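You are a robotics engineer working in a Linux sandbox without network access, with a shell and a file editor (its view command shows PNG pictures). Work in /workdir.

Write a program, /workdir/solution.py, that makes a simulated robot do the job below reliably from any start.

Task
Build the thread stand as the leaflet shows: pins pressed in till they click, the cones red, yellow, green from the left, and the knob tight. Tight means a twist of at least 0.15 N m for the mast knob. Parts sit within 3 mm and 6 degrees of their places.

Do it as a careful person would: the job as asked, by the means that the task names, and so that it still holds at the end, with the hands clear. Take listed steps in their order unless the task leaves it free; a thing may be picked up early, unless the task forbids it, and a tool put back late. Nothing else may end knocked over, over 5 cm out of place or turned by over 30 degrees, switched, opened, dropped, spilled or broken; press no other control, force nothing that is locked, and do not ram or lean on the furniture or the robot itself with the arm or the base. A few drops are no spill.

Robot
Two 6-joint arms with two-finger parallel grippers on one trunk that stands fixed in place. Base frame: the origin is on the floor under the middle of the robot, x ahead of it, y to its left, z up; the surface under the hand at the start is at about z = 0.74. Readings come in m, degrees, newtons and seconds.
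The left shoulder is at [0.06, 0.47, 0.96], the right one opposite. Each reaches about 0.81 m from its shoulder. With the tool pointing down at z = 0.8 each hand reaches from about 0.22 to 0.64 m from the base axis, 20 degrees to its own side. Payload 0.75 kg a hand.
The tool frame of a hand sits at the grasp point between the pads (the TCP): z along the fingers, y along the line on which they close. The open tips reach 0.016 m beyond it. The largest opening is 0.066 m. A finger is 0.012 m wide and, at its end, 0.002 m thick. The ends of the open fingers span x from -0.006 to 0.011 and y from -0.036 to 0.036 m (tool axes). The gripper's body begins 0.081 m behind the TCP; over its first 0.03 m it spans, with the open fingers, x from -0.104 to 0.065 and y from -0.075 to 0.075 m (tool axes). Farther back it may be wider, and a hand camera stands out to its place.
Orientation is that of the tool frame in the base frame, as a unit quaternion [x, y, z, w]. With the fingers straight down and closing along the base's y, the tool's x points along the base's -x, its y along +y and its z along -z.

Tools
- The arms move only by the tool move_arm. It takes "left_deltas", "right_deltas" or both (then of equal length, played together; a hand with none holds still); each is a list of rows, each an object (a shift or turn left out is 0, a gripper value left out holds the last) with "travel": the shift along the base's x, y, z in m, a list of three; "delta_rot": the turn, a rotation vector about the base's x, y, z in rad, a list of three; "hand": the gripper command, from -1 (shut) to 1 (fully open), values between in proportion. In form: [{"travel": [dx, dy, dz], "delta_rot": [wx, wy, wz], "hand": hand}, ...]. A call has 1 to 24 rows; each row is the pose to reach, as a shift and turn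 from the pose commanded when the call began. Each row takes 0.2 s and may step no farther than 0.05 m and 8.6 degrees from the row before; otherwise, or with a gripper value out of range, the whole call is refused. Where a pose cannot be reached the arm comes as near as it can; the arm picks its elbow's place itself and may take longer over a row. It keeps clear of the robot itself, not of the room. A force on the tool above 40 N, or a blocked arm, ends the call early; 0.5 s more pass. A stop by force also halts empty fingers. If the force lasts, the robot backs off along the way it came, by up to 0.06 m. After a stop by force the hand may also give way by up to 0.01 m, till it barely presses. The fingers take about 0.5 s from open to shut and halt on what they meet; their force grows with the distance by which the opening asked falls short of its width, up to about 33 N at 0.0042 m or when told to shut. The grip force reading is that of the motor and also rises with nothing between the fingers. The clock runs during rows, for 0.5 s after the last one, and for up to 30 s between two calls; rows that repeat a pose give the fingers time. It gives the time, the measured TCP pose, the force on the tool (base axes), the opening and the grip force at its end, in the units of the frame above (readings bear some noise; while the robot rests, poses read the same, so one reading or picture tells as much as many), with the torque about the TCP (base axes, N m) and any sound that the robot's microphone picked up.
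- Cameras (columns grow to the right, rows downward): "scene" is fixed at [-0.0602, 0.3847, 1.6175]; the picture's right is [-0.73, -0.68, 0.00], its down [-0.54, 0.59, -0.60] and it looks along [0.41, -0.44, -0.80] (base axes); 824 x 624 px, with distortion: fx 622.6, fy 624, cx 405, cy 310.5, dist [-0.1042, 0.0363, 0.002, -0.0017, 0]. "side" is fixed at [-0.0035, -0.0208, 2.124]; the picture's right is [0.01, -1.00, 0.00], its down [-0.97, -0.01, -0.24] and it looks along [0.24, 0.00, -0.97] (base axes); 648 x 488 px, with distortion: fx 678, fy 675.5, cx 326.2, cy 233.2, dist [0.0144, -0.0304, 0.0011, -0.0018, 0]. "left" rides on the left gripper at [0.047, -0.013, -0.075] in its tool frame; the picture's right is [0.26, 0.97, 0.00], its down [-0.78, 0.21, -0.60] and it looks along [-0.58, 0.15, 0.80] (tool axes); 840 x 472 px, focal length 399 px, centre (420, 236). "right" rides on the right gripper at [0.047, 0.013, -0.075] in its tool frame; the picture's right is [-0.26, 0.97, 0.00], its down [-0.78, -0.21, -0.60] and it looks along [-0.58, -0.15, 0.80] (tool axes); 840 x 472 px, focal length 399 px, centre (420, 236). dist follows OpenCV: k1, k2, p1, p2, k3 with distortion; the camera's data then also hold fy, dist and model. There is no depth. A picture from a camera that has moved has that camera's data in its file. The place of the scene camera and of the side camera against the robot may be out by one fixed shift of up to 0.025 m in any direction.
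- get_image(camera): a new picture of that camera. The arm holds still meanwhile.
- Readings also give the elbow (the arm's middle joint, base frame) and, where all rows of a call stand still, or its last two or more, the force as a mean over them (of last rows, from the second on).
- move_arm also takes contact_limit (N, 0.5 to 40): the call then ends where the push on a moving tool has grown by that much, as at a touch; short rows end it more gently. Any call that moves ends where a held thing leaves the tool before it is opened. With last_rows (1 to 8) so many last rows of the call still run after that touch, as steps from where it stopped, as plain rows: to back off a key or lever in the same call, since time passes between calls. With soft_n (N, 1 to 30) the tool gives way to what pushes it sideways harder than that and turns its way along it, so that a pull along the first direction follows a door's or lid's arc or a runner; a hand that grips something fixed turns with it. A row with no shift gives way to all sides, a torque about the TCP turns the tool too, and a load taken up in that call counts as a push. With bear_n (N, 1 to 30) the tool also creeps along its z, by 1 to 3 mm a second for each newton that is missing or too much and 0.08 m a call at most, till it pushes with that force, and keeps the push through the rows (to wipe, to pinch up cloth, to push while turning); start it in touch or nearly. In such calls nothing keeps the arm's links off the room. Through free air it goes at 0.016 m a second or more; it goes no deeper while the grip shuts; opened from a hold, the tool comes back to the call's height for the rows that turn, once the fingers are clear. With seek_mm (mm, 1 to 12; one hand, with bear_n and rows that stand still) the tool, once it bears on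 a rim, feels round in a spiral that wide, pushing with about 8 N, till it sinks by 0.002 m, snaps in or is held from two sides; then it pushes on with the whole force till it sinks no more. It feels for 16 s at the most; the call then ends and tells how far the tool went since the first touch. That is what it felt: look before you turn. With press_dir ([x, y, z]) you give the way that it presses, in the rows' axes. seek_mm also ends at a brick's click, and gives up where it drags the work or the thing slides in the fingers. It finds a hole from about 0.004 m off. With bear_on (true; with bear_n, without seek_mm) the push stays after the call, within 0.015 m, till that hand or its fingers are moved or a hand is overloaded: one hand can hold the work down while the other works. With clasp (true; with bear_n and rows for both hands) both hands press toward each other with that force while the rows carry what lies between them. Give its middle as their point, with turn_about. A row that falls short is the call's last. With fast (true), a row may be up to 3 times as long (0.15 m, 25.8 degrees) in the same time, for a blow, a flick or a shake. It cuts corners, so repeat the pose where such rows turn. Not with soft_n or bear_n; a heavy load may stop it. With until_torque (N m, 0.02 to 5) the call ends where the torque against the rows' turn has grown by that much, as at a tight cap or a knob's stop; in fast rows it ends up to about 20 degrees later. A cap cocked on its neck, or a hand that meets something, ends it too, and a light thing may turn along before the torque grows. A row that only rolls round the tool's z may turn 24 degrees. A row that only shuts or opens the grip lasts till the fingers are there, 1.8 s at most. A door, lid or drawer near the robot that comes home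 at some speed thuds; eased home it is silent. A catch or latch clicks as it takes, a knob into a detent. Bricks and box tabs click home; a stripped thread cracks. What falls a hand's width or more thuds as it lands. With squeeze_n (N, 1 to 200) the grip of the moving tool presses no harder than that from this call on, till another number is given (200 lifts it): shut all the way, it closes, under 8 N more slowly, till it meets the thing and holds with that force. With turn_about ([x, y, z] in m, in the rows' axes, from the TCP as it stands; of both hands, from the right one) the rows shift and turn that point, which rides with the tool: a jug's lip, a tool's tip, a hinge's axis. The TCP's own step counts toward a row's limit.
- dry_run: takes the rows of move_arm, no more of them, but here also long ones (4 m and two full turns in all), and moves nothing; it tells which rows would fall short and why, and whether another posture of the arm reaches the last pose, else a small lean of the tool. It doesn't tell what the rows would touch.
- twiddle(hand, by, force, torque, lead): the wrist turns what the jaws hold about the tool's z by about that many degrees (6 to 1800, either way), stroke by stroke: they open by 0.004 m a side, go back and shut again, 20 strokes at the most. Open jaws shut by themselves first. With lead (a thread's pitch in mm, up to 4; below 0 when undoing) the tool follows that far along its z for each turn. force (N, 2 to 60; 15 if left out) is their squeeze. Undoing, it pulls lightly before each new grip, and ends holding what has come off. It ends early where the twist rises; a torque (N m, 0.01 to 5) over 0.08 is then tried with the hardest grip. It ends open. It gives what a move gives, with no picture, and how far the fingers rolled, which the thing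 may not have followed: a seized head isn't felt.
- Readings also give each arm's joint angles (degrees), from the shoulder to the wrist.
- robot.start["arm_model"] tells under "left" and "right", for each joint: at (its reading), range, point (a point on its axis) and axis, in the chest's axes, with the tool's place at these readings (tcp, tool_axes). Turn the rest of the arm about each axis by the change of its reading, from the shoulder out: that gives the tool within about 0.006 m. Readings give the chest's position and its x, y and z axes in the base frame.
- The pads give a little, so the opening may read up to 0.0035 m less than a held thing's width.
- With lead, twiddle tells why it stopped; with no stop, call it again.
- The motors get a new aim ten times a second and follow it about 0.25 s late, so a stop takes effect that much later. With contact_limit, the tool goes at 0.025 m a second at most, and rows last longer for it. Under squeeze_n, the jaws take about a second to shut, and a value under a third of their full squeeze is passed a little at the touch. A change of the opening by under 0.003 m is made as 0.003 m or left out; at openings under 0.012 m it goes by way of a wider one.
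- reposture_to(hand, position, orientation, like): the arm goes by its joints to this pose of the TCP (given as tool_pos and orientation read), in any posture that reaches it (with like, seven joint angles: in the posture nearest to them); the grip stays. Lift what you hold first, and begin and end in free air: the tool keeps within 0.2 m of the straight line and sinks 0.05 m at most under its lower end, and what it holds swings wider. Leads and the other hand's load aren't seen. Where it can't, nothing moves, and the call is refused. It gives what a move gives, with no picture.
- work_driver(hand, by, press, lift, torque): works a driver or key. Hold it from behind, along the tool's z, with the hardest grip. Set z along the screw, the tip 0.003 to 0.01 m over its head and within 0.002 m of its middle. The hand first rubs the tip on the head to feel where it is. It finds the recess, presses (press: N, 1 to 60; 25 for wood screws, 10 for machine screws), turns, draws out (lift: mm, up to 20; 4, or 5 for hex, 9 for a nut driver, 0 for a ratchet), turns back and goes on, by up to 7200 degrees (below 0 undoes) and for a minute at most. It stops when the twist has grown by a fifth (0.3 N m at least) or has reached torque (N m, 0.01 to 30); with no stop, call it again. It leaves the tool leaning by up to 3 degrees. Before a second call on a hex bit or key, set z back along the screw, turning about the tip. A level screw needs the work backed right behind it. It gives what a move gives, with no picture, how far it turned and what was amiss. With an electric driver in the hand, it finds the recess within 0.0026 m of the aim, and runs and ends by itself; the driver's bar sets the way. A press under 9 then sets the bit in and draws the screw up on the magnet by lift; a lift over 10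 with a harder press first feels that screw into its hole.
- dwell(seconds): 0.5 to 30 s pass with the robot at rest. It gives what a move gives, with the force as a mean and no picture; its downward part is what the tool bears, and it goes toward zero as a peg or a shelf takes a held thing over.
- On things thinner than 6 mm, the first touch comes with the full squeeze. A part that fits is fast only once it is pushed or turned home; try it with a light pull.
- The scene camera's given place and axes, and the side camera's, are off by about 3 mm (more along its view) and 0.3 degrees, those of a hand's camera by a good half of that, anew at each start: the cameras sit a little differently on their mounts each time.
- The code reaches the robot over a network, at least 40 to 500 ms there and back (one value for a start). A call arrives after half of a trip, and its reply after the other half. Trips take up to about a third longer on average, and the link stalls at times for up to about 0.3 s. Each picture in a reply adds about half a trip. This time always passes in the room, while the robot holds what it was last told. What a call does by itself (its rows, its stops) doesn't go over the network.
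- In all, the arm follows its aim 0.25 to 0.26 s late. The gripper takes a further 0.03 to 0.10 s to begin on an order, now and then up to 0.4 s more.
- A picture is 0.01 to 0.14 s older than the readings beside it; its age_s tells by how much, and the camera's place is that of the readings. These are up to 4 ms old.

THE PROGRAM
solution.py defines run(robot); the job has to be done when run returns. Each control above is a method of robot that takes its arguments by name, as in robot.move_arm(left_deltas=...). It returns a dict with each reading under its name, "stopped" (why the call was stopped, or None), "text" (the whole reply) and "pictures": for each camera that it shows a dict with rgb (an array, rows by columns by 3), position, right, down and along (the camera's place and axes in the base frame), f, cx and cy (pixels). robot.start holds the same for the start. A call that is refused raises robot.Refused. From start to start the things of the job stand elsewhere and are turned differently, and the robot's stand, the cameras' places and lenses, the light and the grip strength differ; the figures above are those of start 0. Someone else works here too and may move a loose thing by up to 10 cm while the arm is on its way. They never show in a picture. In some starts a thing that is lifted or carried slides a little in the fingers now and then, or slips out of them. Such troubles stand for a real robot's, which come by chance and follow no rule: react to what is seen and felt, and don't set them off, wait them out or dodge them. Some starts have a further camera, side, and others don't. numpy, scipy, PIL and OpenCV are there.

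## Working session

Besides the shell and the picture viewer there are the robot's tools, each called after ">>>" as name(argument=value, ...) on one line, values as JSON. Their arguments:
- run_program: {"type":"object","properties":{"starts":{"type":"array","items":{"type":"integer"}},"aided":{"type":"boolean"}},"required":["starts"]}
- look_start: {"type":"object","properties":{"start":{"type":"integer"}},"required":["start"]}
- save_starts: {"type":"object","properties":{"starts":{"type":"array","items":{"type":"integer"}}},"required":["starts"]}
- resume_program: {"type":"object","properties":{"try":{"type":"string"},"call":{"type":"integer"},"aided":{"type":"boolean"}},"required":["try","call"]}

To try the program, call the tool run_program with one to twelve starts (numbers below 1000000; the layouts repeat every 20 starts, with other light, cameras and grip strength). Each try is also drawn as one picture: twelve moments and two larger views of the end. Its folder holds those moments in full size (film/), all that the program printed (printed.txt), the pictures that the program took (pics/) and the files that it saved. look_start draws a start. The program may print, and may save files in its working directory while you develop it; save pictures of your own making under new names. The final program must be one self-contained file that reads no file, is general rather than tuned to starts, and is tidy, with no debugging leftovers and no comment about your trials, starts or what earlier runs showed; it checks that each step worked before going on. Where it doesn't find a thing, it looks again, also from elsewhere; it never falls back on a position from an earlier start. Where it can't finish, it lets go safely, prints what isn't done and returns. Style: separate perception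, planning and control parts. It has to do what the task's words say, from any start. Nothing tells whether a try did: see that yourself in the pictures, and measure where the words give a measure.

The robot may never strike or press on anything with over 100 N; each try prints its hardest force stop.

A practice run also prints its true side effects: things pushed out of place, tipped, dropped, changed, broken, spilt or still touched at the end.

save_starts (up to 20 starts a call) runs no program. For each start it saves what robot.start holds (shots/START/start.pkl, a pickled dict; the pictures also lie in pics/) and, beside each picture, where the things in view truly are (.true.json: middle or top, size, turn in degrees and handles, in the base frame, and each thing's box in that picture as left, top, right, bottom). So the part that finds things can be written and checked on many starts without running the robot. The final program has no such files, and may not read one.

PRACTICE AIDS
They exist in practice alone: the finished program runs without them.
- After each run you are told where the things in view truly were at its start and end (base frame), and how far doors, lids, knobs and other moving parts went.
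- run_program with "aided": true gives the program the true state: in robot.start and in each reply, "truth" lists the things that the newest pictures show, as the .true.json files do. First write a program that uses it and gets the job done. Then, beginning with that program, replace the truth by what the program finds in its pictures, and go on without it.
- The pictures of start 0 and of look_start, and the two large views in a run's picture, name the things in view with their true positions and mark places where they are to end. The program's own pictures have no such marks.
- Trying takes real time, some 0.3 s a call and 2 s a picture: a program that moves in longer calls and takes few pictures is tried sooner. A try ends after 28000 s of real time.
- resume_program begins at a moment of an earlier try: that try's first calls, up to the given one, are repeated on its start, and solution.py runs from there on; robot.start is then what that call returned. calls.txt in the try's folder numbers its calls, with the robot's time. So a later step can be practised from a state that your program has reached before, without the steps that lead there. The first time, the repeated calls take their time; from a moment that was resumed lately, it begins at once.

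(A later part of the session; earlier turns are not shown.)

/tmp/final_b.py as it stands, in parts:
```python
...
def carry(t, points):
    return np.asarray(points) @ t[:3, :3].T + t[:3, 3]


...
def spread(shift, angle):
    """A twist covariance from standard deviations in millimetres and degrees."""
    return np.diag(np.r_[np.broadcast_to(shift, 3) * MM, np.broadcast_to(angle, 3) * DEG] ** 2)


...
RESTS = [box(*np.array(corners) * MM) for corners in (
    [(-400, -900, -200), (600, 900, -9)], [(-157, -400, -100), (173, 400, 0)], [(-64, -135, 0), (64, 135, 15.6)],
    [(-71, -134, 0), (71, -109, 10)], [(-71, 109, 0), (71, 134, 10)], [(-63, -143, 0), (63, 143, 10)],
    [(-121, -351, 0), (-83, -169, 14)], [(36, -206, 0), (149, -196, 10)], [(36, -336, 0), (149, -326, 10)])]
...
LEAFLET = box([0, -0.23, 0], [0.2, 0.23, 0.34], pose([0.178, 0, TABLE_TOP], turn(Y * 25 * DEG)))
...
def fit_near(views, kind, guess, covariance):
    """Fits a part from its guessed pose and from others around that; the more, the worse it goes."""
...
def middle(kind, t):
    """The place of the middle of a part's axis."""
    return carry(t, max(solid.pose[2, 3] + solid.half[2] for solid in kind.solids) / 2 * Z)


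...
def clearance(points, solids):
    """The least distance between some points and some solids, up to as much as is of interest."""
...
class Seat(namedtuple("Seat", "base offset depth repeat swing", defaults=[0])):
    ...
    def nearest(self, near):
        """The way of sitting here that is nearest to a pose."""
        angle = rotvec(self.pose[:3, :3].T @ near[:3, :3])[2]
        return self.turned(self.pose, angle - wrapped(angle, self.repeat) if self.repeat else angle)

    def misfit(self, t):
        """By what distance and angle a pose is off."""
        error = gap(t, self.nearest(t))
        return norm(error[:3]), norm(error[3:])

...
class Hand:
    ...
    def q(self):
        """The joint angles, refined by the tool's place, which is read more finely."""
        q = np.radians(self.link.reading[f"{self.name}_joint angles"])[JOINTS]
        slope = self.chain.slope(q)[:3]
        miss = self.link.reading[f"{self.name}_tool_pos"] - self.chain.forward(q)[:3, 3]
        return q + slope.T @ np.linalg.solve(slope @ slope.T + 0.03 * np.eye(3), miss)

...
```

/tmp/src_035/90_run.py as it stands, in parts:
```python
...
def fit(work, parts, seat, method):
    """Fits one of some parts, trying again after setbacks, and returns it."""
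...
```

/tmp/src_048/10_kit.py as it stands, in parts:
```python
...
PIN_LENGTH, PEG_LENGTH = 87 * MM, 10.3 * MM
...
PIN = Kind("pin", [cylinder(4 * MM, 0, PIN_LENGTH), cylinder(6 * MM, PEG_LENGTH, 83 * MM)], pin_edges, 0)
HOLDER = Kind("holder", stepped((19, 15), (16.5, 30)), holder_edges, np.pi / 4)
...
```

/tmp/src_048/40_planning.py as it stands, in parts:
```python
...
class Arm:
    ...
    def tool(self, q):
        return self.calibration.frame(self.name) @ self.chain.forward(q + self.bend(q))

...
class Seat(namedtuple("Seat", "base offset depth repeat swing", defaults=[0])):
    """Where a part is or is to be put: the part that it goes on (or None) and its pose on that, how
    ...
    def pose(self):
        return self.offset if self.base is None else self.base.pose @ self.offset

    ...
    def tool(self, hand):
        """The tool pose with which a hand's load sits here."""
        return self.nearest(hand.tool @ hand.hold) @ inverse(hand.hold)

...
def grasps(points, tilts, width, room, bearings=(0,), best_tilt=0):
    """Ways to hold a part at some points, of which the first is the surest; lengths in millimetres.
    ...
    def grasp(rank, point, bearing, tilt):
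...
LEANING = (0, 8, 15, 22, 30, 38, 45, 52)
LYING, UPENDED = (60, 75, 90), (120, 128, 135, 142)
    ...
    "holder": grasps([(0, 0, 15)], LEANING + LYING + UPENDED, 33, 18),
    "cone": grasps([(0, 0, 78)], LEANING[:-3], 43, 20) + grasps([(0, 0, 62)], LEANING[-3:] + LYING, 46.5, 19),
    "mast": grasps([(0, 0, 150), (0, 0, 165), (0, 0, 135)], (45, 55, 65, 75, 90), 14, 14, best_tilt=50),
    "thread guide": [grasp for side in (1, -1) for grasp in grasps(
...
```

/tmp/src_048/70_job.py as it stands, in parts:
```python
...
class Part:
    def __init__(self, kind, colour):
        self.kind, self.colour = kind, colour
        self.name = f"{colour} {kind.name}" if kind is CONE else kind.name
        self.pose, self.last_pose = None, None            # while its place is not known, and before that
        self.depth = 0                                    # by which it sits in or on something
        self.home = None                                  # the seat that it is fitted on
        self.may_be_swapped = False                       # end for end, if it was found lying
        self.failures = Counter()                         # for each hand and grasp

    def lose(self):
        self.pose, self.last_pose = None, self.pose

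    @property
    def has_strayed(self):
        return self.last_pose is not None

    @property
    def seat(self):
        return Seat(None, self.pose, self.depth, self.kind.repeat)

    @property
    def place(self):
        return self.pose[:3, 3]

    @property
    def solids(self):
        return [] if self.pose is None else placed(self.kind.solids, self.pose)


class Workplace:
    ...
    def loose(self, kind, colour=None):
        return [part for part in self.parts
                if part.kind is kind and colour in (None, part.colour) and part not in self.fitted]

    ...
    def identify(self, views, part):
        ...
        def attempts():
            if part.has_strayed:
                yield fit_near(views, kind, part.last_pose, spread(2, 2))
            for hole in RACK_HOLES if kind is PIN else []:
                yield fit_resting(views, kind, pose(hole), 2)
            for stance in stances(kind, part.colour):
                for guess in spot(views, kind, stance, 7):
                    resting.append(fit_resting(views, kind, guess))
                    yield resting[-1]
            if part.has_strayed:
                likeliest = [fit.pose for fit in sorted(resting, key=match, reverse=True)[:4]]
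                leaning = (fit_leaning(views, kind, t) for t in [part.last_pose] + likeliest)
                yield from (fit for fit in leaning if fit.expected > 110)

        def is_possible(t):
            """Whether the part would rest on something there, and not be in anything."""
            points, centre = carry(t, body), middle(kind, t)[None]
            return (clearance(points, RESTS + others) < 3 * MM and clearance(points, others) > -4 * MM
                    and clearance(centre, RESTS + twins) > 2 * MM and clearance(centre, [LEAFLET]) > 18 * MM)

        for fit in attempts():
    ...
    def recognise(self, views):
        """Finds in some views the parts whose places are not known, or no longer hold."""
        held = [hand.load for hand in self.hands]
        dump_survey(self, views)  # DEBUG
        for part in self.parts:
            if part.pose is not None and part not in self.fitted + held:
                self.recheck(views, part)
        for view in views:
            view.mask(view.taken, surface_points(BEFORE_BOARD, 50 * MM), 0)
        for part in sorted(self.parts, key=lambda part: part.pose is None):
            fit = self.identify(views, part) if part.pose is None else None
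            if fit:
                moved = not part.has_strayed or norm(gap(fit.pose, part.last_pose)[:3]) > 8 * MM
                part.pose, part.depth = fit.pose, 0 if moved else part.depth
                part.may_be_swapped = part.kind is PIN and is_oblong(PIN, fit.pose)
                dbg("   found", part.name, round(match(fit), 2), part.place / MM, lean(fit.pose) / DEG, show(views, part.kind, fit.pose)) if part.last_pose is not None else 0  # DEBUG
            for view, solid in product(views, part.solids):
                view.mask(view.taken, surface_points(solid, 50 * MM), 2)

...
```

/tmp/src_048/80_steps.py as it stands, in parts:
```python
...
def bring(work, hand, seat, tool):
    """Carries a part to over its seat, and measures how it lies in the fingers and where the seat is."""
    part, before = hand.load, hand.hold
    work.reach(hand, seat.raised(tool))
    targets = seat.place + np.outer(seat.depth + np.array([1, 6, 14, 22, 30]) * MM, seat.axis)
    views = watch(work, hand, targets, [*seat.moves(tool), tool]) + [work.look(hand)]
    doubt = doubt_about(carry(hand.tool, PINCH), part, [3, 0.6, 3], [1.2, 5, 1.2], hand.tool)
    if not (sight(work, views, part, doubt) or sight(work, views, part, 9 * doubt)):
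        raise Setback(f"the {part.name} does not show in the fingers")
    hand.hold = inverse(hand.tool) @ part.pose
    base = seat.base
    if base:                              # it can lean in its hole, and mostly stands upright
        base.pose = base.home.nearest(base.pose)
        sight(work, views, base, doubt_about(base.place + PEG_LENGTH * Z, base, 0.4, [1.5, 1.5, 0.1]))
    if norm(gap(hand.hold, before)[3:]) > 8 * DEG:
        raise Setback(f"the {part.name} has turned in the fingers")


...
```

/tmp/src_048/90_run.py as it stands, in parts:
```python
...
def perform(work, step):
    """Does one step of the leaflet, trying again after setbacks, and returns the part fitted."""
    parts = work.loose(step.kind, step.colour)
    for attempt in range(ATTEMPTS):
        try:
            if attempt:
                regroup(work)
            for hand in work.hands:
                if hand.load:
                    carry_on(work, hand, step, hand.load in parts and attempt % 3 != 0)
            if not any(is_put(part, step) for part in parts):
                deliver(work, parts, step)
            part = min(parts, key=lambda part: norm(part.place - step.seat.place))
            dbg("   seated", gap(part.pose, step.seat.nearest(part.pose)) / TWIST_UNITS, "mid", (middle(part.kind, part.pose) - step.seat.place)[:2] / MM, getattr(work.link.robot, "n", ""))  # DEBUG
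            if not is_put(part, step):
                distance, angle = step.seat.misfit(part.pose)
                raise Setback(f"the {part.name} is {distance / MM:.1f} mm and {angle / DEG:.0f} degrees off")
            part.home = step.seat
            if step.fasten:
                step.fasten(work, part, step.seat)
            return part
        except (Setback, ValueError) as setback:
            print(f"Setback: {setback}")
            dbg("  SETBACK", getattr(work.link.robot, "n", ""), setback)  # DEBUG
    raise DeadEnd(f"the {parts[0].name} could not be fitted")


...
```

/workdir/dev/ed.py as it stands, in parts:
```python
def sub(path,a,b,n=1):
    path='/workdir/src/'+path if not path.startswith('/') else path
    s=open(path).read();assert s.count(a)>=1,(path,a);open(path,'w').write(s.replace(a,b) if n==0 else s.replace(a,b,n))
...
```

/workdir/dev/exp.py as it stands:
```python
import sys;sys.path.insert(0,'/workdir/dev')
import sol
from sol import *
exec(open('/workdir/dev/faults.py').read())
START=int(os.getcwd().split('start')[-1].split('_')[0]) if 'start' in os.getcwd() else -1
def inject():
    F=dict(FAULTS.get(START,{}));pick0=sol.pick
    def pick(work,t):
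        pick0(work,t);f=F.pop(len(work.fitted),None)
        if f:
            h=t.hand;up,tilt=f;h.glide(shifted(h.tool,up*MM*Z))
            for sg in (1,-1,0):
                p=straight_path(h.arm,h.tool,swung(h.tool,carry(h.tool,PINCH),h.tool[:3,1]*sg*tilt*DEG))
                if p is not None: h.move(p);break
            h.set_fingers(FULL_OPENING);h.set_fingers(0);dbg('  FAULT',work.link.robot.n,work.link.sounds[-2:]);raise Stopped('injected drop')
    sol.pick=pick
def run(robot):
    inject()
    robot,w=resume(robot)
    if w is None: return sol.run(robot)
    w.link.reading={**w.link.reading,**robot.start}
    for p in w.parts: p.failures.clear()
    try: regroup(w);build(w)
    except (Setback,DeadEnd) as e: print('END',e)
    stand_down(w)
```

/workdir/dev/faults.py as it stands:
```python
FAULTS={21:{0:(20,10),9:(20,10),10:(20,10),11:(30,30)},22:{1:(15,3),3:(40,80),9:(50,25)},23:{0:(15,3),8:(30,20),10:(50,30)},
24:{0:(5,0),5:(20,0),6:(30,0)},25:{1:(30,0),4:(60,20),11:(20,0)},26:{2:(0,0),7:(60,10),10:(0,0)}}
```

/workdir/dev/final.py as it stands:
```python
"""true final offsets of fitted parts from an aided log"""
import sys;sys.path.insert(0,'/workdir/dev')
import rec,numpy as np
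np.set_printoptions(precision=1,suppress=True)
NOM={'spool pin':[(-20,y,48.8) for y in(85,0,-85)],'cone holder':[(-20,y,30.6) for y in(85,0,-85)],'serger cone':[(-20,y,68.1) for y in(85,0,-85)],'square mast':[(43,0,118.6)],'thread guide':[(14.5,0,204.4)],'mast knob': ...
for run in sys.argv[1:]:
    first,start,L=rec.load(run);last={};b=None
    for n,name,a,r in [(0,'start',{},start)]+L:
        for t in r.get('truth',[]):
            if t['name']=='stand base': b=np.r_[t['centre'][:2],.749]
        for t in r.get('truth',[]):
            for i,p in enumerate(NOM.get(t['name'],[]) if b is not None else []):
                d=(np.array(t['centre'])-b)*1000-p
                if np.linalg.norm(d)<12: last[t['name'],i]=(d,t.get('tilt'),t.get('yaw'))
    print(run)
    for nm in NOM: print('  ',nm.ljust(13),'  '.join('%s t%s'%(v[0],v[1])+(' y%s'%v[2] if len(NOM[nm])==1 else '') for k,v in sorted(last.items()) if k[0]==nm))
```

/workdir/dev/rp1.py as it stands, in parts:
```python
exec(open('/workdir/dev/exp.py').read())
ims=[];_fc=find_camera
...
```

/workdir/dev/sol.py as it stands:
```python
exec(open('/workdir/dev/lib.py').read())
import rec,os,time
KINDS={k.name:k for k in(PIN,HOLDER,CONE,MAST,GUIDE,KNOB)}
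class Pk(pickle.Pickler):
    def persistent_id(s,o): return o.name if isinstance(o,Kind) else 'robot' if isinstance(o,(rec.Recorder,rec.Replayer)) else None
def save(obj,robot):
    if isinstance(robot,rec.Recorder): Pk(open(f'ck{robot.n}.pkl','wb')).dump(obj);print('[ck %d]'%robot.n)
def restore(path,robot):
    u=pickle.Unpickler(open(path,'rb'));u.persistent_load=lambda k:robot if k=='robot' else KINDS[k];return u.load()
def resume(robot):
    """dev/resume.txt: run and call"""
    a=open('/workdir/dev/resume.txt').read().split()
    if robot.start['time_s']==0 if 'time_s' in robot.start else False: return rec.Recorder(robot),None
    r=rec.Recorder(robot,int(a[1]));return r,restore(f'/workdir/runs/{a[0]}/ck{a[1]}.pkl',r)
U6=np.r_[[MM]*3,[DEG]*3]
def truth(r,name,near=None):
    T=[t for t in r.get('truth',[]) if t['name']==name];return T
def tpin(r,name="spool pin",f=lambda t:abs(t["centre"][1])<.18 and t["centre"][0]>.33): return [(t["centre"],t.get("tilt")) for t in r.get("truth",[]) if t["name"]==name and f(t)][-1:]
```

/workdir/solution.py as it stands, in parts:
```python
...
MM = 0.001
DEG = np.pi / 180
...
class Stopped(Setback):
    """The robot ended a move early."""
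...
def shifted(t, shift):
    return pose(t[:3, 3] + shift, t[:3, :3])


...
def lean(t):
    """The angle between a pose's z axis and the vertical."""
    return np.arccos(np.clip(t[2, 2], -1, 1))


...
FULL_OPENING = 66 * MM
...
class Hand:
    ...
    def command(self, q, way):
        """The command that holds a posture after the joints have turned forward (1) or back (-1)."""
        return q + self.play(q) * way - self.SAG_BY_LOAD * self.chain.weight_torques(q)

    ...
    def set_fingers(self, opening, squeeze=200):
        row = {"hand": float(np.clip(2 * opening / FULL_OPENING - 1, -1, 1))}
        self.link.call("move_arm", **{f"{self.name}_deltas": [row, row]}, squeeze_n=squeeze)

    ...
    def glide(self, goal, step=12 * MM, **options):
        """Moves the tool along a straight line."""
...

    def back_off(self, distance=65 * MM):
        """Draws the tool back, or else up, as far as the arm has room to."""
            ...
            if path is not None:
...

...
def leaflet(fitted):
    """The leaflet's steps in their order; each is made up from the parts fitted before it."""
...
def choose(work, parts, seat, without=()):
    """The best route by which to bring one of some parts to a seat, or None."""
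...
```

```bash
cd /workdir; grep -n "^def cone_edges" -A9 src/10_kit.py | cut -c1-150; python - <<'E'
import sys;sys.path.insert(0,'dev')
from ed import *
sub('40_planning.py','''    "cone": grasps([(0, 0, 78)], LEANING[:-3], 43, 20) + grasps([(0, 0, 62)], LEANING[-3:] + LYING, 46.5, 19),
''','''    "cone": (grasps([(0, 0, 78)], LEANING[:-3], 43, 20) + grasps([(0, 0, 62)], LEANING[-3:] + LYING, 46.5, 19)
             + grasps([(0, 0, 36)], (90, 105, 120), 52, 14)),
''')
E
cat > /tmp/lie4.py <<'E'
import sys;sys.path.insert(0,'/workdir/dev')
import sol
from sol import *
sol.dbg=lambda *a:None
w,seat=restore('/tmp/lie.pkl',None);red=w.parts[0];t=time.time()
r=choose(w,[red],seat)
print(r and (round(r.cost,1),[(x.hand.name,round(np.degrees(np.arccos(-x.grasp.tool[2,2]))),np.round(x.seat.place/MM),round(lean(x.seat.pose)/DEG)) for x in r.transfers]),'%.0f s'%(time.time()-t))
w=restore('runs/049_start56/path66.pkl',None)[0]
pins=[p for p in w.parts if p.kind is PIN];hs=[p for p in w.parts if p.kind is HOLDER]
for h in w.hands: h.load=None
w.fitted=pins+hs
for p,hd,step in zip(pins,hs,leaflet([])): p.home=step.seat;p.pose=step.seat.pose;p.depth=PEG_LENGTH;hd.home=Seat(p,pose(PEG_LENGTH*Z),PIN_LENGTH-PEG_LENGTH,0);hd.pose=hd.home.pose
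Pk(open('runs/048_start56/ck501.pkl','wb')).dump(w)
E
python /tmp/lie4.py; echo "048_start56 501" > dev/resume.txt
python - <<'E'
s=open('/workdir/dev/exp.py').read()
if 'h.aim=' not in s:
    s=s.replace("    for p in w.parts: p.failures.clear()\n","    for p in w.parts: p.failures.clear()\n    if open('/workdir/dev/resume.txt').read().startswith('048'):\n        for h in w.hands: h.aim=h.command(h.q,0)\n")
    open('/workdir/dev/exp.py','w').write(s)
E
echo "exec(open('/workdir/dev/exp.py').read())" > solution.py
```

```text
206:def cone_edges(eye):
207-    return [flanks((28.1, 13), (20.65, 91), eye, 20), rim(12.65, 105, 1, eye, 20), rim(12.65, 97.3, -1, eye, 14),
208-            rim(24.6, 0, -1, eye, 14), mouth(ring(CONE_HEIGHT * Z, 9.7 * MM, 20), eye)]
209-
210-
211-def mast_edges(eye):
212-    return [box_edges(MAST_BOXES[0], eye, 4.5 * MM), box_edges(MAST_BOXES[1], eye, 2 * MM),
213-            flanks((2.4, 194), (2.4, 205), eye, 8)]
214-
215-
(np.float64(14.2), [('left', 105, array([-44., 184.,  29.]), 96), ('left', 60, array([-20.,  85.,  16.]), 0)]) 15 s
```

>>> resume_program(try="048_start56", call=501, aided=true)

```text
start 56: the program crashed; ended at 801 s after 0 calls; force stops 0; side effects: none; picture: runs/053_start56/film.png
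truly, at the start (base frame, m): cone holder middle [0.345, -0.17, 0.764], turned -90.0 degrees; serger cone middle [0.385, 0.284, 0.801], turned 106.0 degrees; cone holder middle [0.345, -0.24, 0.764], turned -90.0 degrees; serger cone middle [0.491, 0.325, 0.801], turned 87.0 degrees; cone holder middle [0.345, -0.31, 0.764], turned -90.0 degrees; serger cone middle [0.282, 0.223, 0.801], turned 33.0 degrees; square mast middle [0.43, -0.238, 0.766], turned 0.0 degrees; thread guide middle [0.509, -0.235, 0.763], turned 90.0 degrees; spool pin middle [0.27, -0.17, 0.795], turned -90.0 degrees; spool pin middle [0.27, -0.23, 0.795], turned -90.0 degrees; spool pin middle [0.27, -0.29, 0.795], turned -90.0 degrees; mast knob middle [0.307, 0.351, 0.757], turned -79.0 degrees; stand base middle [0.372, 0.03, 0.772], turned -90.0 degrees; cone stand board middle [0.38, 0.03, 0.751], turned -90.0 degrees; thread stand leaflet middle [0.625, 0.03, 0.883], turned -90.0 degrees
truly, at the end (base frame, m): cone holder middle [0.353, 0.031, 0.78], turned -29.0 degrees; serger cone middle [0.391, 0.405, 0.772], turned -162.0 degrees; cone holder middle [0.353, 0.114, 0.78], turned -136.0 degrees; serger cone middle [0.491, 0.325, 0.801], turned 87.0 degrees; cone holder middle [0.352, -0.054, 0.78], turned -75.0 degrees; serger cone middle [0.282, 0.223, 0.801], turned 33.0 degrees; square mast middle [0.43, -0.238, 0.766], turned -26.0 degrees; thread guide middle [0.509, -0.235, 0.763], turned 90.0 degrees; spool pin middle [0.352, 0.115, 0.798], turned -30.0 degrees; spool pin middle [0.353, 0.031, 0.798], turned -74.0 degrees; spool pin middle [0.353, -0.053, 0.798], turned -77.0 degrees; mast knob middle [0.307, 0.351, 0.757], turned -79.0 degrees; stand base middle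 [0.372, 0.03, 0.772], turned -90.0 degrees; cone stand board middle [0.38, 0.03, 0.751], turned -90.0 degrees; thread stand leaflet middle [0.625, 0.03, 0.883], turned -90.0 degrees
Traceback (most recent call last):
  File "/workdir/src/50_control.py", line 18, in ask
    reply = getattr(self.robot, tool)(**arguments)
            ~~~~~~~^^^^^^^^^^^^^^^^^^
AttributeError: 'NoneType' object has no attribute 'move_arm'

During handling of the above exception, another exception occurred:

Traceback (most recent call last):
  File "<string>", line 25, in run
  File "/workdir/src/90_run.py", line 147, in regroup
    withdraw(work, hand)
    ~~~~~~~~^^^^^^^^^^^^
  File "/workdir/src/90_run.py", line 137, in withdraw
    hand.set_fingers(np.clip(hand.opening + 14 * MM, 26 * MM, FULL_OPENING))
    ~~~~~~~~~~~~~~~~^^^^^^^^^^^^^^^^^^^^^^^^^^^^^^^^^^^^^^^^^^^^^^^^^^^^^^^^
  File "/workdir/src/50_control.py", line 121, in set_fingers
    self.link.call("move_arm", **{f"{self.name}_deltas": [row, row]}, squeeze_n=squeeze)
    ~~~~~~~~~~~~~~^^^^^^^^^^^^^^^^^^^^^^^^^^^^^^^^^^^^^^^^^^^^^^^^^^^^^^^^^^^^^^^^^^^^^^
  File "/workdir/src/50_control.py", line 26, in call
    self.reading = self.ask(tool, **arguments)
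                   ~~~~~~~~^^^^^^^^^^^^^^^^^^^
  File "/workdir/src/50_control.py", line 19, in ask
    except self.robot.Refused as refusal:
           ^^^^^^^^^^^^^^^^^^
AttributeError: 'NoneType' object has no attribute 'Refused'
```

```bash
cd /workdir; cp /tmp/final_b.py solution.py; d=runs/$(ls runs | tail -1); echo $d; grep -n "STEP\|SETBACK\|fetch\|found\|width" $d/dbg.txt | head -24 | cut -c1-190; python dev/final.py $d
```

```text
runs/053_start56
runs/053_start56
   spool pin     [-0.   0.   0.2] t1  [1.  1.  0.2] t2  [1.  2.  0.2] t3
   cone holder   [ 1.  -1.   0.4] t0  [1.  1.  0.4] t0  [-0.   1.   0.4] t0
   serger cone   
   square mast   
   thread guide  
   mast knob     grep: runs/053_start56/dbg.txt: No such file or directory
```

```bash
cd /workdir; sed -i 's/^    w.link.reading={\*\*w.link.reading,\*\*robot.start}/    w.link.robot=robot;w.link.reading={**w.link.reading,**robot.start}/' dev/exp.py; grep -c "w.link.robot=robot" dev/exp.py; echo "exec(open('/workdir/dev/exp.py').read())" > solution.py
```

```text
1
```

>>> resume_program(try="048_start56", call=501, aided=true)

```text
start 56: the program ran to its end; ended at 1747 s after 444 calls; force stops 0; side effects: none; picture: runs/054_start56/film.png
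truly, at the start (base frame, m): cone holder middle [0.345, -0.17, 0.764], turned -90.0 degrees; serger cone middle [0.385, 0.284, 0.801], turned 106.0 degrees; cone holder middle [0.345, -0.24, 0.764], turned -90.0 degrees; serger cone middle [0.491, 0.325, 0.801], turned 87.0 degrees; cone holder middle [0.345, -0.31, 0.764], turned -90.0 degrees; serger cone middle [0.282, 0.223, 0.801], turned 33.0 degrees; square mast middle [0.43, -0.238, 0.766], turned 0.0 degrees; thread guide middle [0.509, -0.235, 0.763], turned 90.0 degrees; spool pin middle [0.27, -0.17, 0.795], turned -90.0 degrees; spool pin middle [0.27, -0.23, 0.795], turned -90.0 degrees; spool pin middle [0.27, -0.29, 0.795], turned -90.0 degrees; mast knob middle [0.307, 0.351, 0.757], turned -79.0 degrees; stand base middle [0.372, 0.03, 0.772], turned -90.0 degrees; cone stand board middle [0.38, 0.03, 0.751], turned -90.0 degrees; thread stand leaflet middle [0.625, 0.03, 0.883], turned -90.0 degrees
truly, at the end (base frame, m): cone holder middle [0.353, 0.03, 0.78], turned -31.0 degrees; serger cone middle [0.353, 0.115, 0.817], turned -110.0 degrees; cone holder middle [0.353, 0.114, 0.78], turned -136.0 degrees; serger cone middle [0.352, 0.031, 0.817], turned 43.0 degrees; cone holder middle [0.352, -0.055, 0.78], turned -74.0 degrees; serger cone middle [0.352, -0.056, 0.817], turned -44.0 degrees; square mast middle [0.43, -0.238, 0.766], turned 13.0 degrees; thread guide middle [0.509, -0.235, 0.763], turned 90.0 degrees; spool pin middle [0.352, 0.115, 0.798], turned -30.0 degrees; spool pin middle [0.353, 0.031, 0.798], turned -74.0 degrees; spool pin middle [0.353, -0.054, 0.798], turned -77.0 degrees; mast knob middle [0.307, 0.351, 0.757], turned -79.0 degrees; orange t-shirt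 middle [0.371, 0.582, 0.777], its own corners (two of the hem, then the upper outer ends) [[0.376, 0.502, 0.746], [0.367, 0.575, 0.746], [0.469, 0.631, 0.746], [0.294, 0.527, 0.746]], the middle of its top edge [0.394, 0.666, 0.75], 21% lying open; dryer basket middle [0.38, 0.579, 0.785], turned 0.0 degrees
Setback: the red cone is not where it should be
Setback: the green cone is 2.8 mm and 2 degrees off
Setback: the right arm stopped in row 8 (right hand): the held thing left the tool; the commanded pose is now the measured one
END the green cone cannot be found
```

```bash
cd /workdir; cp /tmp/final_b.py solution.py; d=runs/$(ls runs | tail -1); echo $d; grep -n "STEP\|SETBACK\|fetch\|found\|width" $d/dbg.txt | head -20 | cut -c1-190; python dev/final.py $d
```

```text
runs/054_start56
1:STEP 6 cone 505 805.1
2:  fetch red cone left 0.0 0.0 [ 29.26  16.35 113.11   2.62  49.14  -3.1 ] [50.15 28.07 89.58  2.74 60.94  2.84] 
4:  SETBACK 510 the red cone is not where it should be
8:   found red cone 0.88 [ 16.45 323.9   29.16] 95.55093770213607 s002
9:  fetch red cone left 14.26 4.5 [ 19.19  20.74 121.15 -10.65  40.95 -64.7 ] [  49.14   28.63  107.44  -19.27   49.41 -120.86] ('relay', array([-43.76, 184.  ,  29.28]), array([ 1. ,  0. , 
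10:  fetch red cone left 14.26 4.5 [28.81 49.94 73.1  19.05 87.74 21.35] [  27.75   43.7    88.     59.5    80.77 -136.76] 
12:   width 0.0509 hold err [ 1.69 -1.36 -0.39 -0.34 -0.39 -0.19]
27:   width 0.0471 hold err [-1.44  0.06 -0.94  0.05 -0.65  0.07]
55:STEP 7 cone 647 1061.1
56:  fetch yellow cone left 0.0 0.0 [17.88 28.75 92.24  2.36 57.83  0.73] [56.07 40.89 66.46  2.72 71.21 -6.12] 
58:   width 0.0426 hold err [ 0.71 -0.66  0.69  0.31 -0.05  0.03]
102:STEP 8 cone 723 1174.4
103:  fetch green cone left 0.46 0.36 [ 56.4    7.64 128.01 -19.11  40.1   85.16] [60.65 45.31 59.37  2.39 58.81 -1.38] 
105:   width 0.0426 hold err [-0.81  0.2   2.    0.31 -0.56  0.02]
133:  SETBACK 784 the green cone is 2.8 mm and 2 degrees off
134:  fetch green cone right 0.01 0.0 [54.34 38.4  71.7   1.14 71.1  -6.06] [54.35 39.76 69.42  0.89 73.75 -6.56] 
136:   width 0.0429 hold err [-1.87  0.73 -1.67  0.3  -0.52 -0.6 ]
137:  SETBACK 801 the right arm stopped in row 8 (right hand): the held thing left the tool; the commanded pose is now the measured one
runs/054_start56
   spool pin     [-0.   0.   0.2] t0  [1.  1.  0.2] t1  [1.  1.  0.2] t1
   cone holder   [ 1.  -1.   0.4] t0  [1.  0.  0.4] t0  [-0.   0.   0.4] t0
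   serger cone   [ 1.   0.  -0.1] t0  [-0.   1.  -0.1] t0  [-0.  -1.  -0.1] t0
   square mast   
   thread guide  
   mast knob     
```

```bash
cd /workdir; python - <<'E'
import sys;sys.path.insert(0,'dev')
from ed import *
sub('70_job.py','''        self.home = None                                  # the seat that it is fitted on
''','''        self.goal = None                                  # the seat that it was last brought to
        self.home = None                                  # the seat that it is fitted on
''')
sub('70_job.py','''    @property
    def has_strayed(self):''','''    def is_at_goal(self, t):
        return self.goal is not None and all(np.less(self.goal.misfit(t), [10 * MM, 12 * DEG]))

    @property
    def has_strayed(self):''')
sub('70_job.py','''                yield fit_near(views, kind, part.last_pose, spread(2, 2))
''','''                yield fit_near(views, kind, part.last_pose, spread(2, 2))
            if part.has_strayed and part.goal:            # it may have dropped into place
                yield fit_near(views, kind, part.goal.nearest(part.last_pose), spread([1.5, 1.5, 4], 2))
''')
sub('70_job.py','''            """Whether the part would rest on something there, and not be in anything."""
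            points, centre = carry(t, body), middle(kind, t)[None]
            return (clearance(points, RESTS + others) < 3 * MM and clearance(points, others) > -4 * MM
                    and clearance(centre, RESTS + twins) > 2 * MM and clearance(centre, [LEAFLET]) > 18 * MM)
''','''            """Whether the part would sit or rest on something there, and not be in anything."""
            points, centre = carry(t, body), middle(kind, t)[None]
            rests = clearance(points, RESTS + others) < 3 * MM and clearance(points, others) > -4 * MM
            return ((rests or part.is_at_goal(t))
                    and clearance(centre, RESTS + twins) > 2 * MM and clearance(centre, [LEAFLET]) > 18 * MM)
''')
sub('70_job.py','''                part.pose, part.depth = fit.pose, 0 if moved else part.depth
''','''                part.depth = part.goal.depth if part.is_at_goal(fit.pose) else 0 if moved else part.depth
                part.pose = fit.pose
''')
sub('80_steps.py','''    part, before = hand.load, hand.hold
''','''    part, before = hand.load, hand.hold
    part.goal = seat
''')
sub('90_run.py','''    parts = work.loose(step.kind, step.colour)
''','''    parts = work.loose(step.kind, step.colour)
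    work.link.sounds.clear()
''')
E
ls runs/054_start56/rc*; cat > /tmp/rc.py <<'E'
import sys;sys.path.insert(0,'/workdir/dev')
import sol
from sol import *
sol.dbg=lambda *a:None;sol.show=lambda *a:None;Part.goal=None
def load(f):
    w,V=restore(f,None)
    for v in V: v.rgb=np.float32(cv2.imdecode(v.rgb,1));v.channels={'colour':v.rgb}
    return w,V
F=sorted(glob.glob('runs/054_start56/rc*.pkl'),key=lambda f:int(f.split('rc')[-1][:-4]))
for f,i in [(F[0],0)]+[(f,2) for f in F[1:3]]:
    w,V=load(f);p=w.parts[i];p.goal=Seat(w.fitted[i],pose(PEG_LENGTH*Z),PIN_LENGTH-PEG_LENGTH,0)
    t=time.time();w.recognise(V)
    print(f,p.name,None if p.pose is None else (p.place/MM,round(lean(p.pose)/DEG,1),p.depth/MM,np.array(p.goal.misfit(p.pose))/[MM,DEG]),[q.name for q in w.parts if q.pose is None],'%.0f s'%(time.time()-t))
E
python /tmp/rc.py
```

```text
runs/054_start56/rc539.pkl
runs/054_start56/rc832.pkl
runs/054_start56/rc858.pkl
runs/054_start56/rc888.pkl
runs/054_start56/rc914.pkl
runs/054_start56/rc940.pkl
runs/054_start56/rc539.pkl red cone (array([ 16.45, 323.9 ,  29.16]), np.float64(95.6), 0.0, array([242.05,  97.63])) [] 26 s
runs/054_start56/rc832.pkl green cone (array([-20.34, -86.24,  16.29]), np.float64(0.2), 76.7, array([1.53, 1.84])) [] 13 s
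runs/054_start56/rc858.pkl green cone (array([-20.75, -85.94,  16.29]), np.float64(0.1), 76.7, array([1.46, 1.9 ])) [] 11 s
```

```bash
cd /workdir; python - <<'E'
s=open('/workdir/dev/exp.py').read()
s=s.replace("def run(robot):\n    inject()","""SEAT_FAULTS={60:{k:'in' for k in(0,3,6,9,10,11)},61:{3:'over',6:'over',11:'over'},62:{1:'over',4:'over',7:'over',10:'over'},63:{5:'over',8:'over',9:'over'}}
def inject_at_seat():
    F=dict(SEAT_FAULTS.get(START,{}));enter0,perform0=sol.enter,sol.perform;now=[0]
    def perform(work,step): now[0]=len(work.fitted);return perform0(work,step)
    def enter(h,seat,*a,**k):
        f=F.pop(now[0],None)
        if f=='over': h.glide(shifted(seat.tool(h),(seat.depth+6*MM)*seat.axis))
        else: goal=enter0(h,seat,*a,**k)
        if not f: return goal
        h.set_fingers(FULL_OPENING);h.back_off(40*MM);h.set_fingers(0);dbg('  FAULT',f,h.link.robot.n);raise Stopped('injected drop')
    sol.enter,sol.perform=enter,perform
def run(robot):
    inject();inject_at_seat()""")
open('/workdir/dev/exp.py','w').write(s)
E
echo "exec(open('/workdir/dev/exp.py').read())" > solution.py
```

```text
(no output)
```

>>> run_program(starts=[60,61,62,63], aided=true)

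```text
start 60: the program ran to its end; ended at 2460 s after 1346 calls; force stops 0; side effects: none; picture: runs/055_start60/film.png
truly, at the start (base frame, m): cone holder middle [0.345, -0.22, 0.764], turned -90.0 degrees; serger cone middle [0.412, 0.172, 0.801], turned -51.0 degrees; cone holder middle [0.383, -0.287, 0.764], turned 86.0 degrees; serger cone middle [0.518, 0.277, 0.801], turned 43.0 degrees; cone holder middle [0.345, -0.36, 0.764], turned -90.0 degrees; serger cone middle [0.29, 0.2, 0.801], turned -90.0 degrees; square mast middle [0.43, -0.288, 0.766], turned 2.0 degrees; thread guide middle [0.509, -0.285, 0.763], turned 90.0 degrees; spool pin middle [0.27, -0.22, 0.795], turned -90.0 degrees; spool pin middle [0.27, -0.28, 0.795], turned -90.0 degrees; spool pin middle [0.27, -0.34, 0.795], turned -90.0 degrees; mast knob middle [0.262, 0.267, 0.757], turned 21.0 degrees; stand base middle [0.372, -0.02, 0.772], turned -90.0 degrees; cone stand board middle [0.38, -0.02, 0.751], turned -90.0 degrees; thread stand leaflet middle [0.625, -0.02, 0.883], turned -90.0 degrees
truly, at the end (base frame, m): cone holder middle [0.352, 0.065, 0.78], turned 13.0 degrees; serger cone middle [0.352, 0.065, 0.817], turned -66.0 degrees; cone holder middle [0.352, -0.02, 0.78], turned 103.0 degrees; serger cone middle [0.351, -0.022, 0.817], turned 13.0 degrees; cone holder middle [0.352, -0.105, 0.78], turned -88.0 degrees; serger cone middle [0.352, -0.106, 0.817], turned -150.0 degrees; square mast middle [0.415, -0.02, 0.868], turned -3.0 degrees; thread guide middle [0.386, -0.021, 0.954], turned -87.0 degrees; spool pin middle [0.352, 0.065, 0.798], turned -133.0 degrees; spool pin middle [0.352, -0.02, 0.798], turned -75.0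 degrees; spool pin middle [0.352, -0.105, 0.798], turned -76.0 degrees; mast knob middle [0.415, -0.02, 0.967], turned 67.0 degrees; orange t-shirt middle [0.371, 0.526, 0.777], its own corners (two of the hem, then the upper outer ends) [[0.375, 0.447, 0.746], [0.367, 0.519, 0.746], [0.469, 0.575, 0.746], [0.294, 0.471, 0.746]], the middle of its top edge [0.394, 0.61, 0.75], 20% lying open; dryer basket middle [0.38, 0.523, 0.785], turned 0.0 degrees
Setback: injected drop
Setback: injected drop
Setback: injected drop
Setback: the yellow cone is 2.1 mm and 1 degrees off
Setback: injected drop
Setback: injected drop
Setback: injected drop
Setback: the mast does not stand straight
The thread stand is built.

start 61: the program ran to its end; ended at 2187 s after 1058 calls; force stops 0; side effects: none; picture: runs/055_start61/film.png
truly, at the start (base frame, m): cone holder middle [0.383, -0.179, 0.764], turned 46.0 degrees; serger cone middle [0.377, 0.23, 0.801], turned 69.0 degrees; cone holder middle [0.345, -0.24, 0.764], turned -90.0 degrees; serger cone middle [0.42, 0.357, 0.801], turned -14.0 degrees; cone holder middle [0.345, -0.31, 0.764], turned -90.0 degrees; serger cone middle [0.264, 0.259, 0.801], turned -84.0 degrees; square mast middle [0.43, -0.238, 0.766], turned 0.0 degrees; thread guide middle [0.509, -0.235, 0.763], turned 90.0 degrees; spool pin middle [0.27, -0.17, 0.795], turned -90.0 degrees; spool pin middle [0.27, -0.23, 0.795], turned -90.0 degrees; spool pin middle [0.27, -0.29, 0.795], turned -90.0 degrees; mast knob middle [0.343, 0.333, 0.757], turned 59.0 degrees; stand base middle [0.372, 0.03, 0.772], turned -90.0 degrees; cone stand board middle [0.38, 0.03, 0.751], turned -90.0 degrees; thread stand leaflet middle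 [0.625, 0.03, 0.883], turned -90.0 degrees
truly, at the end (base frame, m): cone holder middle [0.352, 0.031, 0.78], turned 103.0 degrees; serger cone middle [0.352, 0.117, 0.817], turned 53.0 degrees; cone holder middle [0.352, 0.115, 0.78], turned 173.0 degrees; serger cone middle [0.352, 0.03, 0.817], turned -59.0 degrees; cone holder middle [0.352, -0.054, 0.78], turned -71.0 degrees; serger cone middle [0.352, -0.054, 0.817], turned -40.0 degrees; square mast middle [0.415, 0.03, 0.868], turned 0.0 degrees; thread guide middle [0.386, 0.031, 0.954], turned -90.0 degrees; spool pin middle [0.352, 0.115, 0.798], turned -153.0 degrees; spool pin middle [0.352, 0.03, 0.798], turned -16.0 degrees; spool pin middle [0.352, -0.055, 0.798], turned -75.0 degrees; mast knob middle [0.415, 0.03, 0.967], turned -94.0 degrees; orange t-shirt middle [0.371, 0.576, 0.777], its own corners (two of the hem, then the upper outer ends) [[0.375, 0.497, 0.746], [0.367, 0.569, 0.746], [0.469, 0.625, 0.746], [0.294, 0.521, 0.746]], the middle of its top edge [0.394, 0.66, 0.75], 20% lying open; dryer basket middle [0.38, 0.573, 0.785], turned 0.0 degrees
Setback: injected drop
Setback: injected drop
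Setback: injected drop
The thread stand is built.

start 62: the program ran to its end; ended at 2095 s after 1162 calls; force stops 0; side effects: none; picture: runs/055_start62/film.png
truly, at the start (base frame, m): cone holder middle [0.382, -0.091, 0.764], turned 100.0 degrees; serger cone middle [0.468, 0.26, 0.801], turned 82.0 degrees; cone holder middle [0.303, -0.29, 0.764], turned 126.0 degrees; serger cone middle [0.485, 0.384, 0.801], turned 158.0 degrees; cone holder middle [0.416, -0.18, 0.764], turned -155.0 degrees; serger cone middle [0.34, 0.3, 0.801], turned -90.0 degrees; square mast middle [0.48, -0.188, 0.766], turned 1.0 degrees; thread guide middle [0.559, -0.185, 0.763], turned 90.0 degrees; spool pin middle [0.32, -0.12, 0.795], turned -90.0 degrees; spool pin middle [0.32, -0.18, 0.795], turned -90.0 degrees; spool pin middle [0.32, -0.24, 0.795], turned -90.0 degrees; mast knob middle [0.396, 0.372, 0.757], turned 105.0 degrees; stand base middle [0.422, 0.08, 0.772], turned -90.0 degrees; cone stand board middle [0.43, 0.08, 0.751], turned -90.0 degrees; thread stand leaflet middle [0.675, 0.08, 0.883], turned -90.0 degrees
truly, at the end (base frame, m): cone holder middle [0.41, 0.163, 0.784], turned 98.0 degrees; serger cone middle [0.405, 0.162, 0.821], turned 60.0 degrees; cone holder middle [0.449, -0.002, 0.785], turned 35.0 degrees; serger cone middle [0.425, 0.081, 0.822], turned 113.0 degrees; cone holder middle [0.43, 0.08, 0.784], turned -96.0 degrees; serger cone middle [0.444, -0.002, 0.822], turned -64.0 degrees; square mast middle [0.48, 0.093, 0.878], turned 103.0 degrees; thread guide middle [0.412, 0.199, 0.774], turned -77.0 degrees; spool pin middle [0.408, 0.162, 0.801], turned -3.0 degrees; spool pin middle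 [0.429, 0.079, 0.803], turned 67.0 degrees; spool pin middle [0.446, -0.003, 0.803], turned -59.0 degrees; mast knob middle [0.396, 0.372, 0.757], turned 105.0 degrees; orange t-shirt middle [0.421, 0.626, 0.777], its own corners (two of the hem, then the upper outer ends) [[0.425, 0.547, 0.746], [0.417, 0.619, 0.746], [0.519, 0.675, 0.746], [0.344, 0.571, 0.746]], the middle of its top edge [0.444, 0.71, 0.75], 20% lying open; dryer basket middle [0.43, 0.623, 0.785], turned 0.0 degrees
Setback: injected drop
Setback: injected drop
Setback: injected drop
Setback: injected drop
Not finished, as the thread guide cannot be found. Not fitted: thread guide, knob.

start 63: the program ran to its end; ended at 2054 s after 1148 calls; force stops 0; side effects: none; picture: runs/055_start63/film.png
truly, at the start (base frame, m): cone holder middle [0.345, -0.17, 0.764], turned -90.0 degrees; serger cone middle [0.397, 0.246, 0.801], turned 19.0 degrees; cone holder middle [0.36, -0.229, 0.764], turned -54.0 degrees; serger cone middle [0.45, 0.33, 0.801], turned 109.0 degrees; cone holder middle [0.341, -0.337, 0.764], turned 165.0 degrees; serger cone middle [0.29, 0.25, 0.801], turned -90.0 degrees; square mast middle [0.43, -0.238, 0.766], turned 0.0 degrees; thread guide middle [0.509, -0.235, 0.763], turned 90.0 degrees; spool pin middle [0.27, -0.17, 0.795], turned -90.0 degrees; spool pin middle [0.27, -0.23, 0.795], turned -90.0 degrees; spool pin middle [0.27, -0.29, 0.795], turned -90.0 degrees; mast knob middle [0.305, 0.327, 0.757], turned 95.0 degrees; stand base middle [0.372, 0.03, 0.772], turned -90.0 degrees; cone stand board middle [0.38, 0.03, 0.751], turned -90.0 degrees; thread stand leaflet middle [0.625, 0.032, 0.883], turned -90.0 degrees
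truly, at the end (base frame, m): cone holder middle [0.352, 0.031, 0.78], turned -21.0 degrees; serger cone middle [0.354, 0.114, 0.817], turned 4.0 degrees; cone holder middle [0.353, 0.115, 0.78], turned -137.0 degrees; serger cone middle [0.351, 0.032, 0.817], turned 69.0 degrees; cone holder middle [0.353, -0.055, 0.78], turned -171.0 degrees; serger cone middle [0.353, -0.056, 0.817], turned -45.0 degrees; square mast middle [0.415, 0.03, 0.868], turned 0.0 degrees; thread guide middle [0.386, 0.03, 0.954], turned -90.0 degrees; spool pin middle [0.352, 0.115, 0.798], turned -42.0 degrees; spool pin middle [0.352, 0.03, 0.798], turned -76.0 degrees; spool pin middle [0.352, -0.055, 0.798], turned -89.0 degrees; mast knob middle [0.415, 0.03, 0.967], turned -50.0 degrees; orange t-shirt middle [0.371, 0.576, 0.777], its own corners (two of the hem, then the upper outer ends) [[0.375, 0.497, 0.746], [0.367, 0.569, 0.746], [0.469, 0.625, 0.746], [0.294, 0.521, 0.746]], the middle of its top edge [0.394, 0.66, 0.75], 20% lying open; dryer basket middle [0.38, 0.573, 0.785], turned 0.0 degrees
Setback: the pin does not go on
Setback: injected drop
Setback: the yellow cone is 2.5 mm and 2 degrees off
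Setback: injected drop
Setback: injected drop
The thread stand is built.
```

```bash
cd /workdir; cp /tmp/final_b.py solution.py; for d in $(ls -d runs/* | tail -4); do echo $d; grep "FAULT\|SETBACK\|found" $d/dbg.txt | grep -v injected | cut -c1-110 | head -16; done
```

```text
runs/055_start60
  FAULT in 78
   found pin 0.84 [-19.98  85.41  10.71] 3.5671735813122214 s003
  FAULT in 349
   found holder 0.87 [-19.9   85.67  16.41] 0.27116357826280796 s016
  FAULT in 530
   found red cone 0.93 [-20.74  84.7   16.19] 0.035135912685400936 s028
  SETBACK 621 the yellow cone is 2.1 mm and 1 degrees off
  FAULT in 821
   found mast 0.76 [44.11  0.92 17.31] 0.4766720336210422 s046
  FAULT in 893
   found thread guide 0.87 [ 43.43   0.23 201.54] 1.1513630054979929 s050
  FAULT in 967
   found knob 0.83 [ 42.86   0.21 215.59] 0.42774394495269863 s054
  SETBACK 1257 the mast does not stand straight
runs/055_start61
  FAULT over 368
   found holder 0.86 [-20.6   84.86  16.38] 0.17630733741694182 s020
  FAULT over 547
   found red cone 0.95 [-19.91  86.96  16.31] 0.04234322457754122 s032
  FAULT over 863
   found knob 0.86 [ 42.94  -0.08 216.32] 0.5277918991897921 s051
runs/055_start62
  FAULT over 165
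   found pin 0.7 [-17.36  -2.52  18.42] 87.98224397952276 s007
  FAULT over 491
   found holder 0.83 [-19.47  -0.25  16.22] 0.3867258308789369 s029
  FAULT over 681
   found yellow cone 0.94 [-19.77  -1.98  16.19] 0.16389409703249871 s041
  FAULT over 977
runs/055_start63
  SETBACK 121 the pin does not go on
  FAULT over 516
   found holder 0.87 [-19.09 -84.89  16.18] 0.892815830813106 s028
  SETBACK 692 the yellow cone is 2.5 mm and 2 degrees off
  FAULT over 783
   found green cone 0.95 [-19.12 -86.35  16.21] 0.18637321309624374 s044
  FAULT over 839
   found mast 0.81 [44.08 -0.01 17.66] 0.6120559672826869 s047
```

```bash
cd /workdir; md5sum solution.py /tmp/final_b.py; wc -l solution.py; ls src dev; ls runs | tail -20; ls runs/055_start62 | head -30
```

```text
29511ac97dd4530c169d2cd164f84f87  solution.py
29511ac97dd4530c169d2cd164f84f87  /tmp/final_b.py
2368 solution.py
dev:
__pycache__
ba0.py
build.py
cal1.py
cal2.py
cone.py
cone2.py
cone3.py
cones.py
cones2.py
cones3.py
ease.py
ed.py
err0.py
exp.py
exp_pins.py
exp_short.py
faults.py
final.py
fine.py
fine2.py
fine3.py
fine4.py
fine5.py
fing0.py
fing1.py
fr0.py
hist.py
ikfit.py
kin0.py
knob.py
lg.py
lib.py
mksurv.py
mksurv2.py
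mkviews.py
mode.txt
mont.py
moved.py
names.py
ov0.py
pecks.py
plat.py
play.py
reach.py
reach2.py
rec.py
resume.txt
rp1.py
rp2.py
shelf.py
sol.py
stair.py
stair2.py
stiff.py
strokes.py
sv.py
sv2.py
sv3.py
t1.py
t2.py
t3.py
t4.py
t5.py
t6.py
t7.py
t8.py
thread.py
thread2.py
tips.py
top.py
trace.py
vis0.py

src:
00_head.py
10_kit.py
20_perception.py
30_calibration.py
40_planning.py
50_control.py
70_job.py
80_steps.py
90_run.py
048_start48
048_start49
048_start50
048_start51
048_start52
048_start53
048_start54
048_start55
048_start56
048_start57
049_start56
050_start56
051_start56
052_start56
053_start56
054_start56
055_start60
055_start61
055_start62
055_start63
calls.txt
ck141.pkl
ck268.pkl
ck343.pkl
ck433.pkl
ck44.pkl
ck531.pkl
ck587.pkl
ck655.pkl
ck783.pkl
ck862.pkl
ck915.pkl
dbg.txt
film
film.png
log.pkl
pics
printed.txt
rc1017.pkl
rc1051.pkl
rc1088.pkl
rc1123.pkl
rc1157.pkl
rc196.pkl
rc44.pkl
rc531.pkl
rc713.pkl
s001.jpg
s002.jpg
s003.jpg
```

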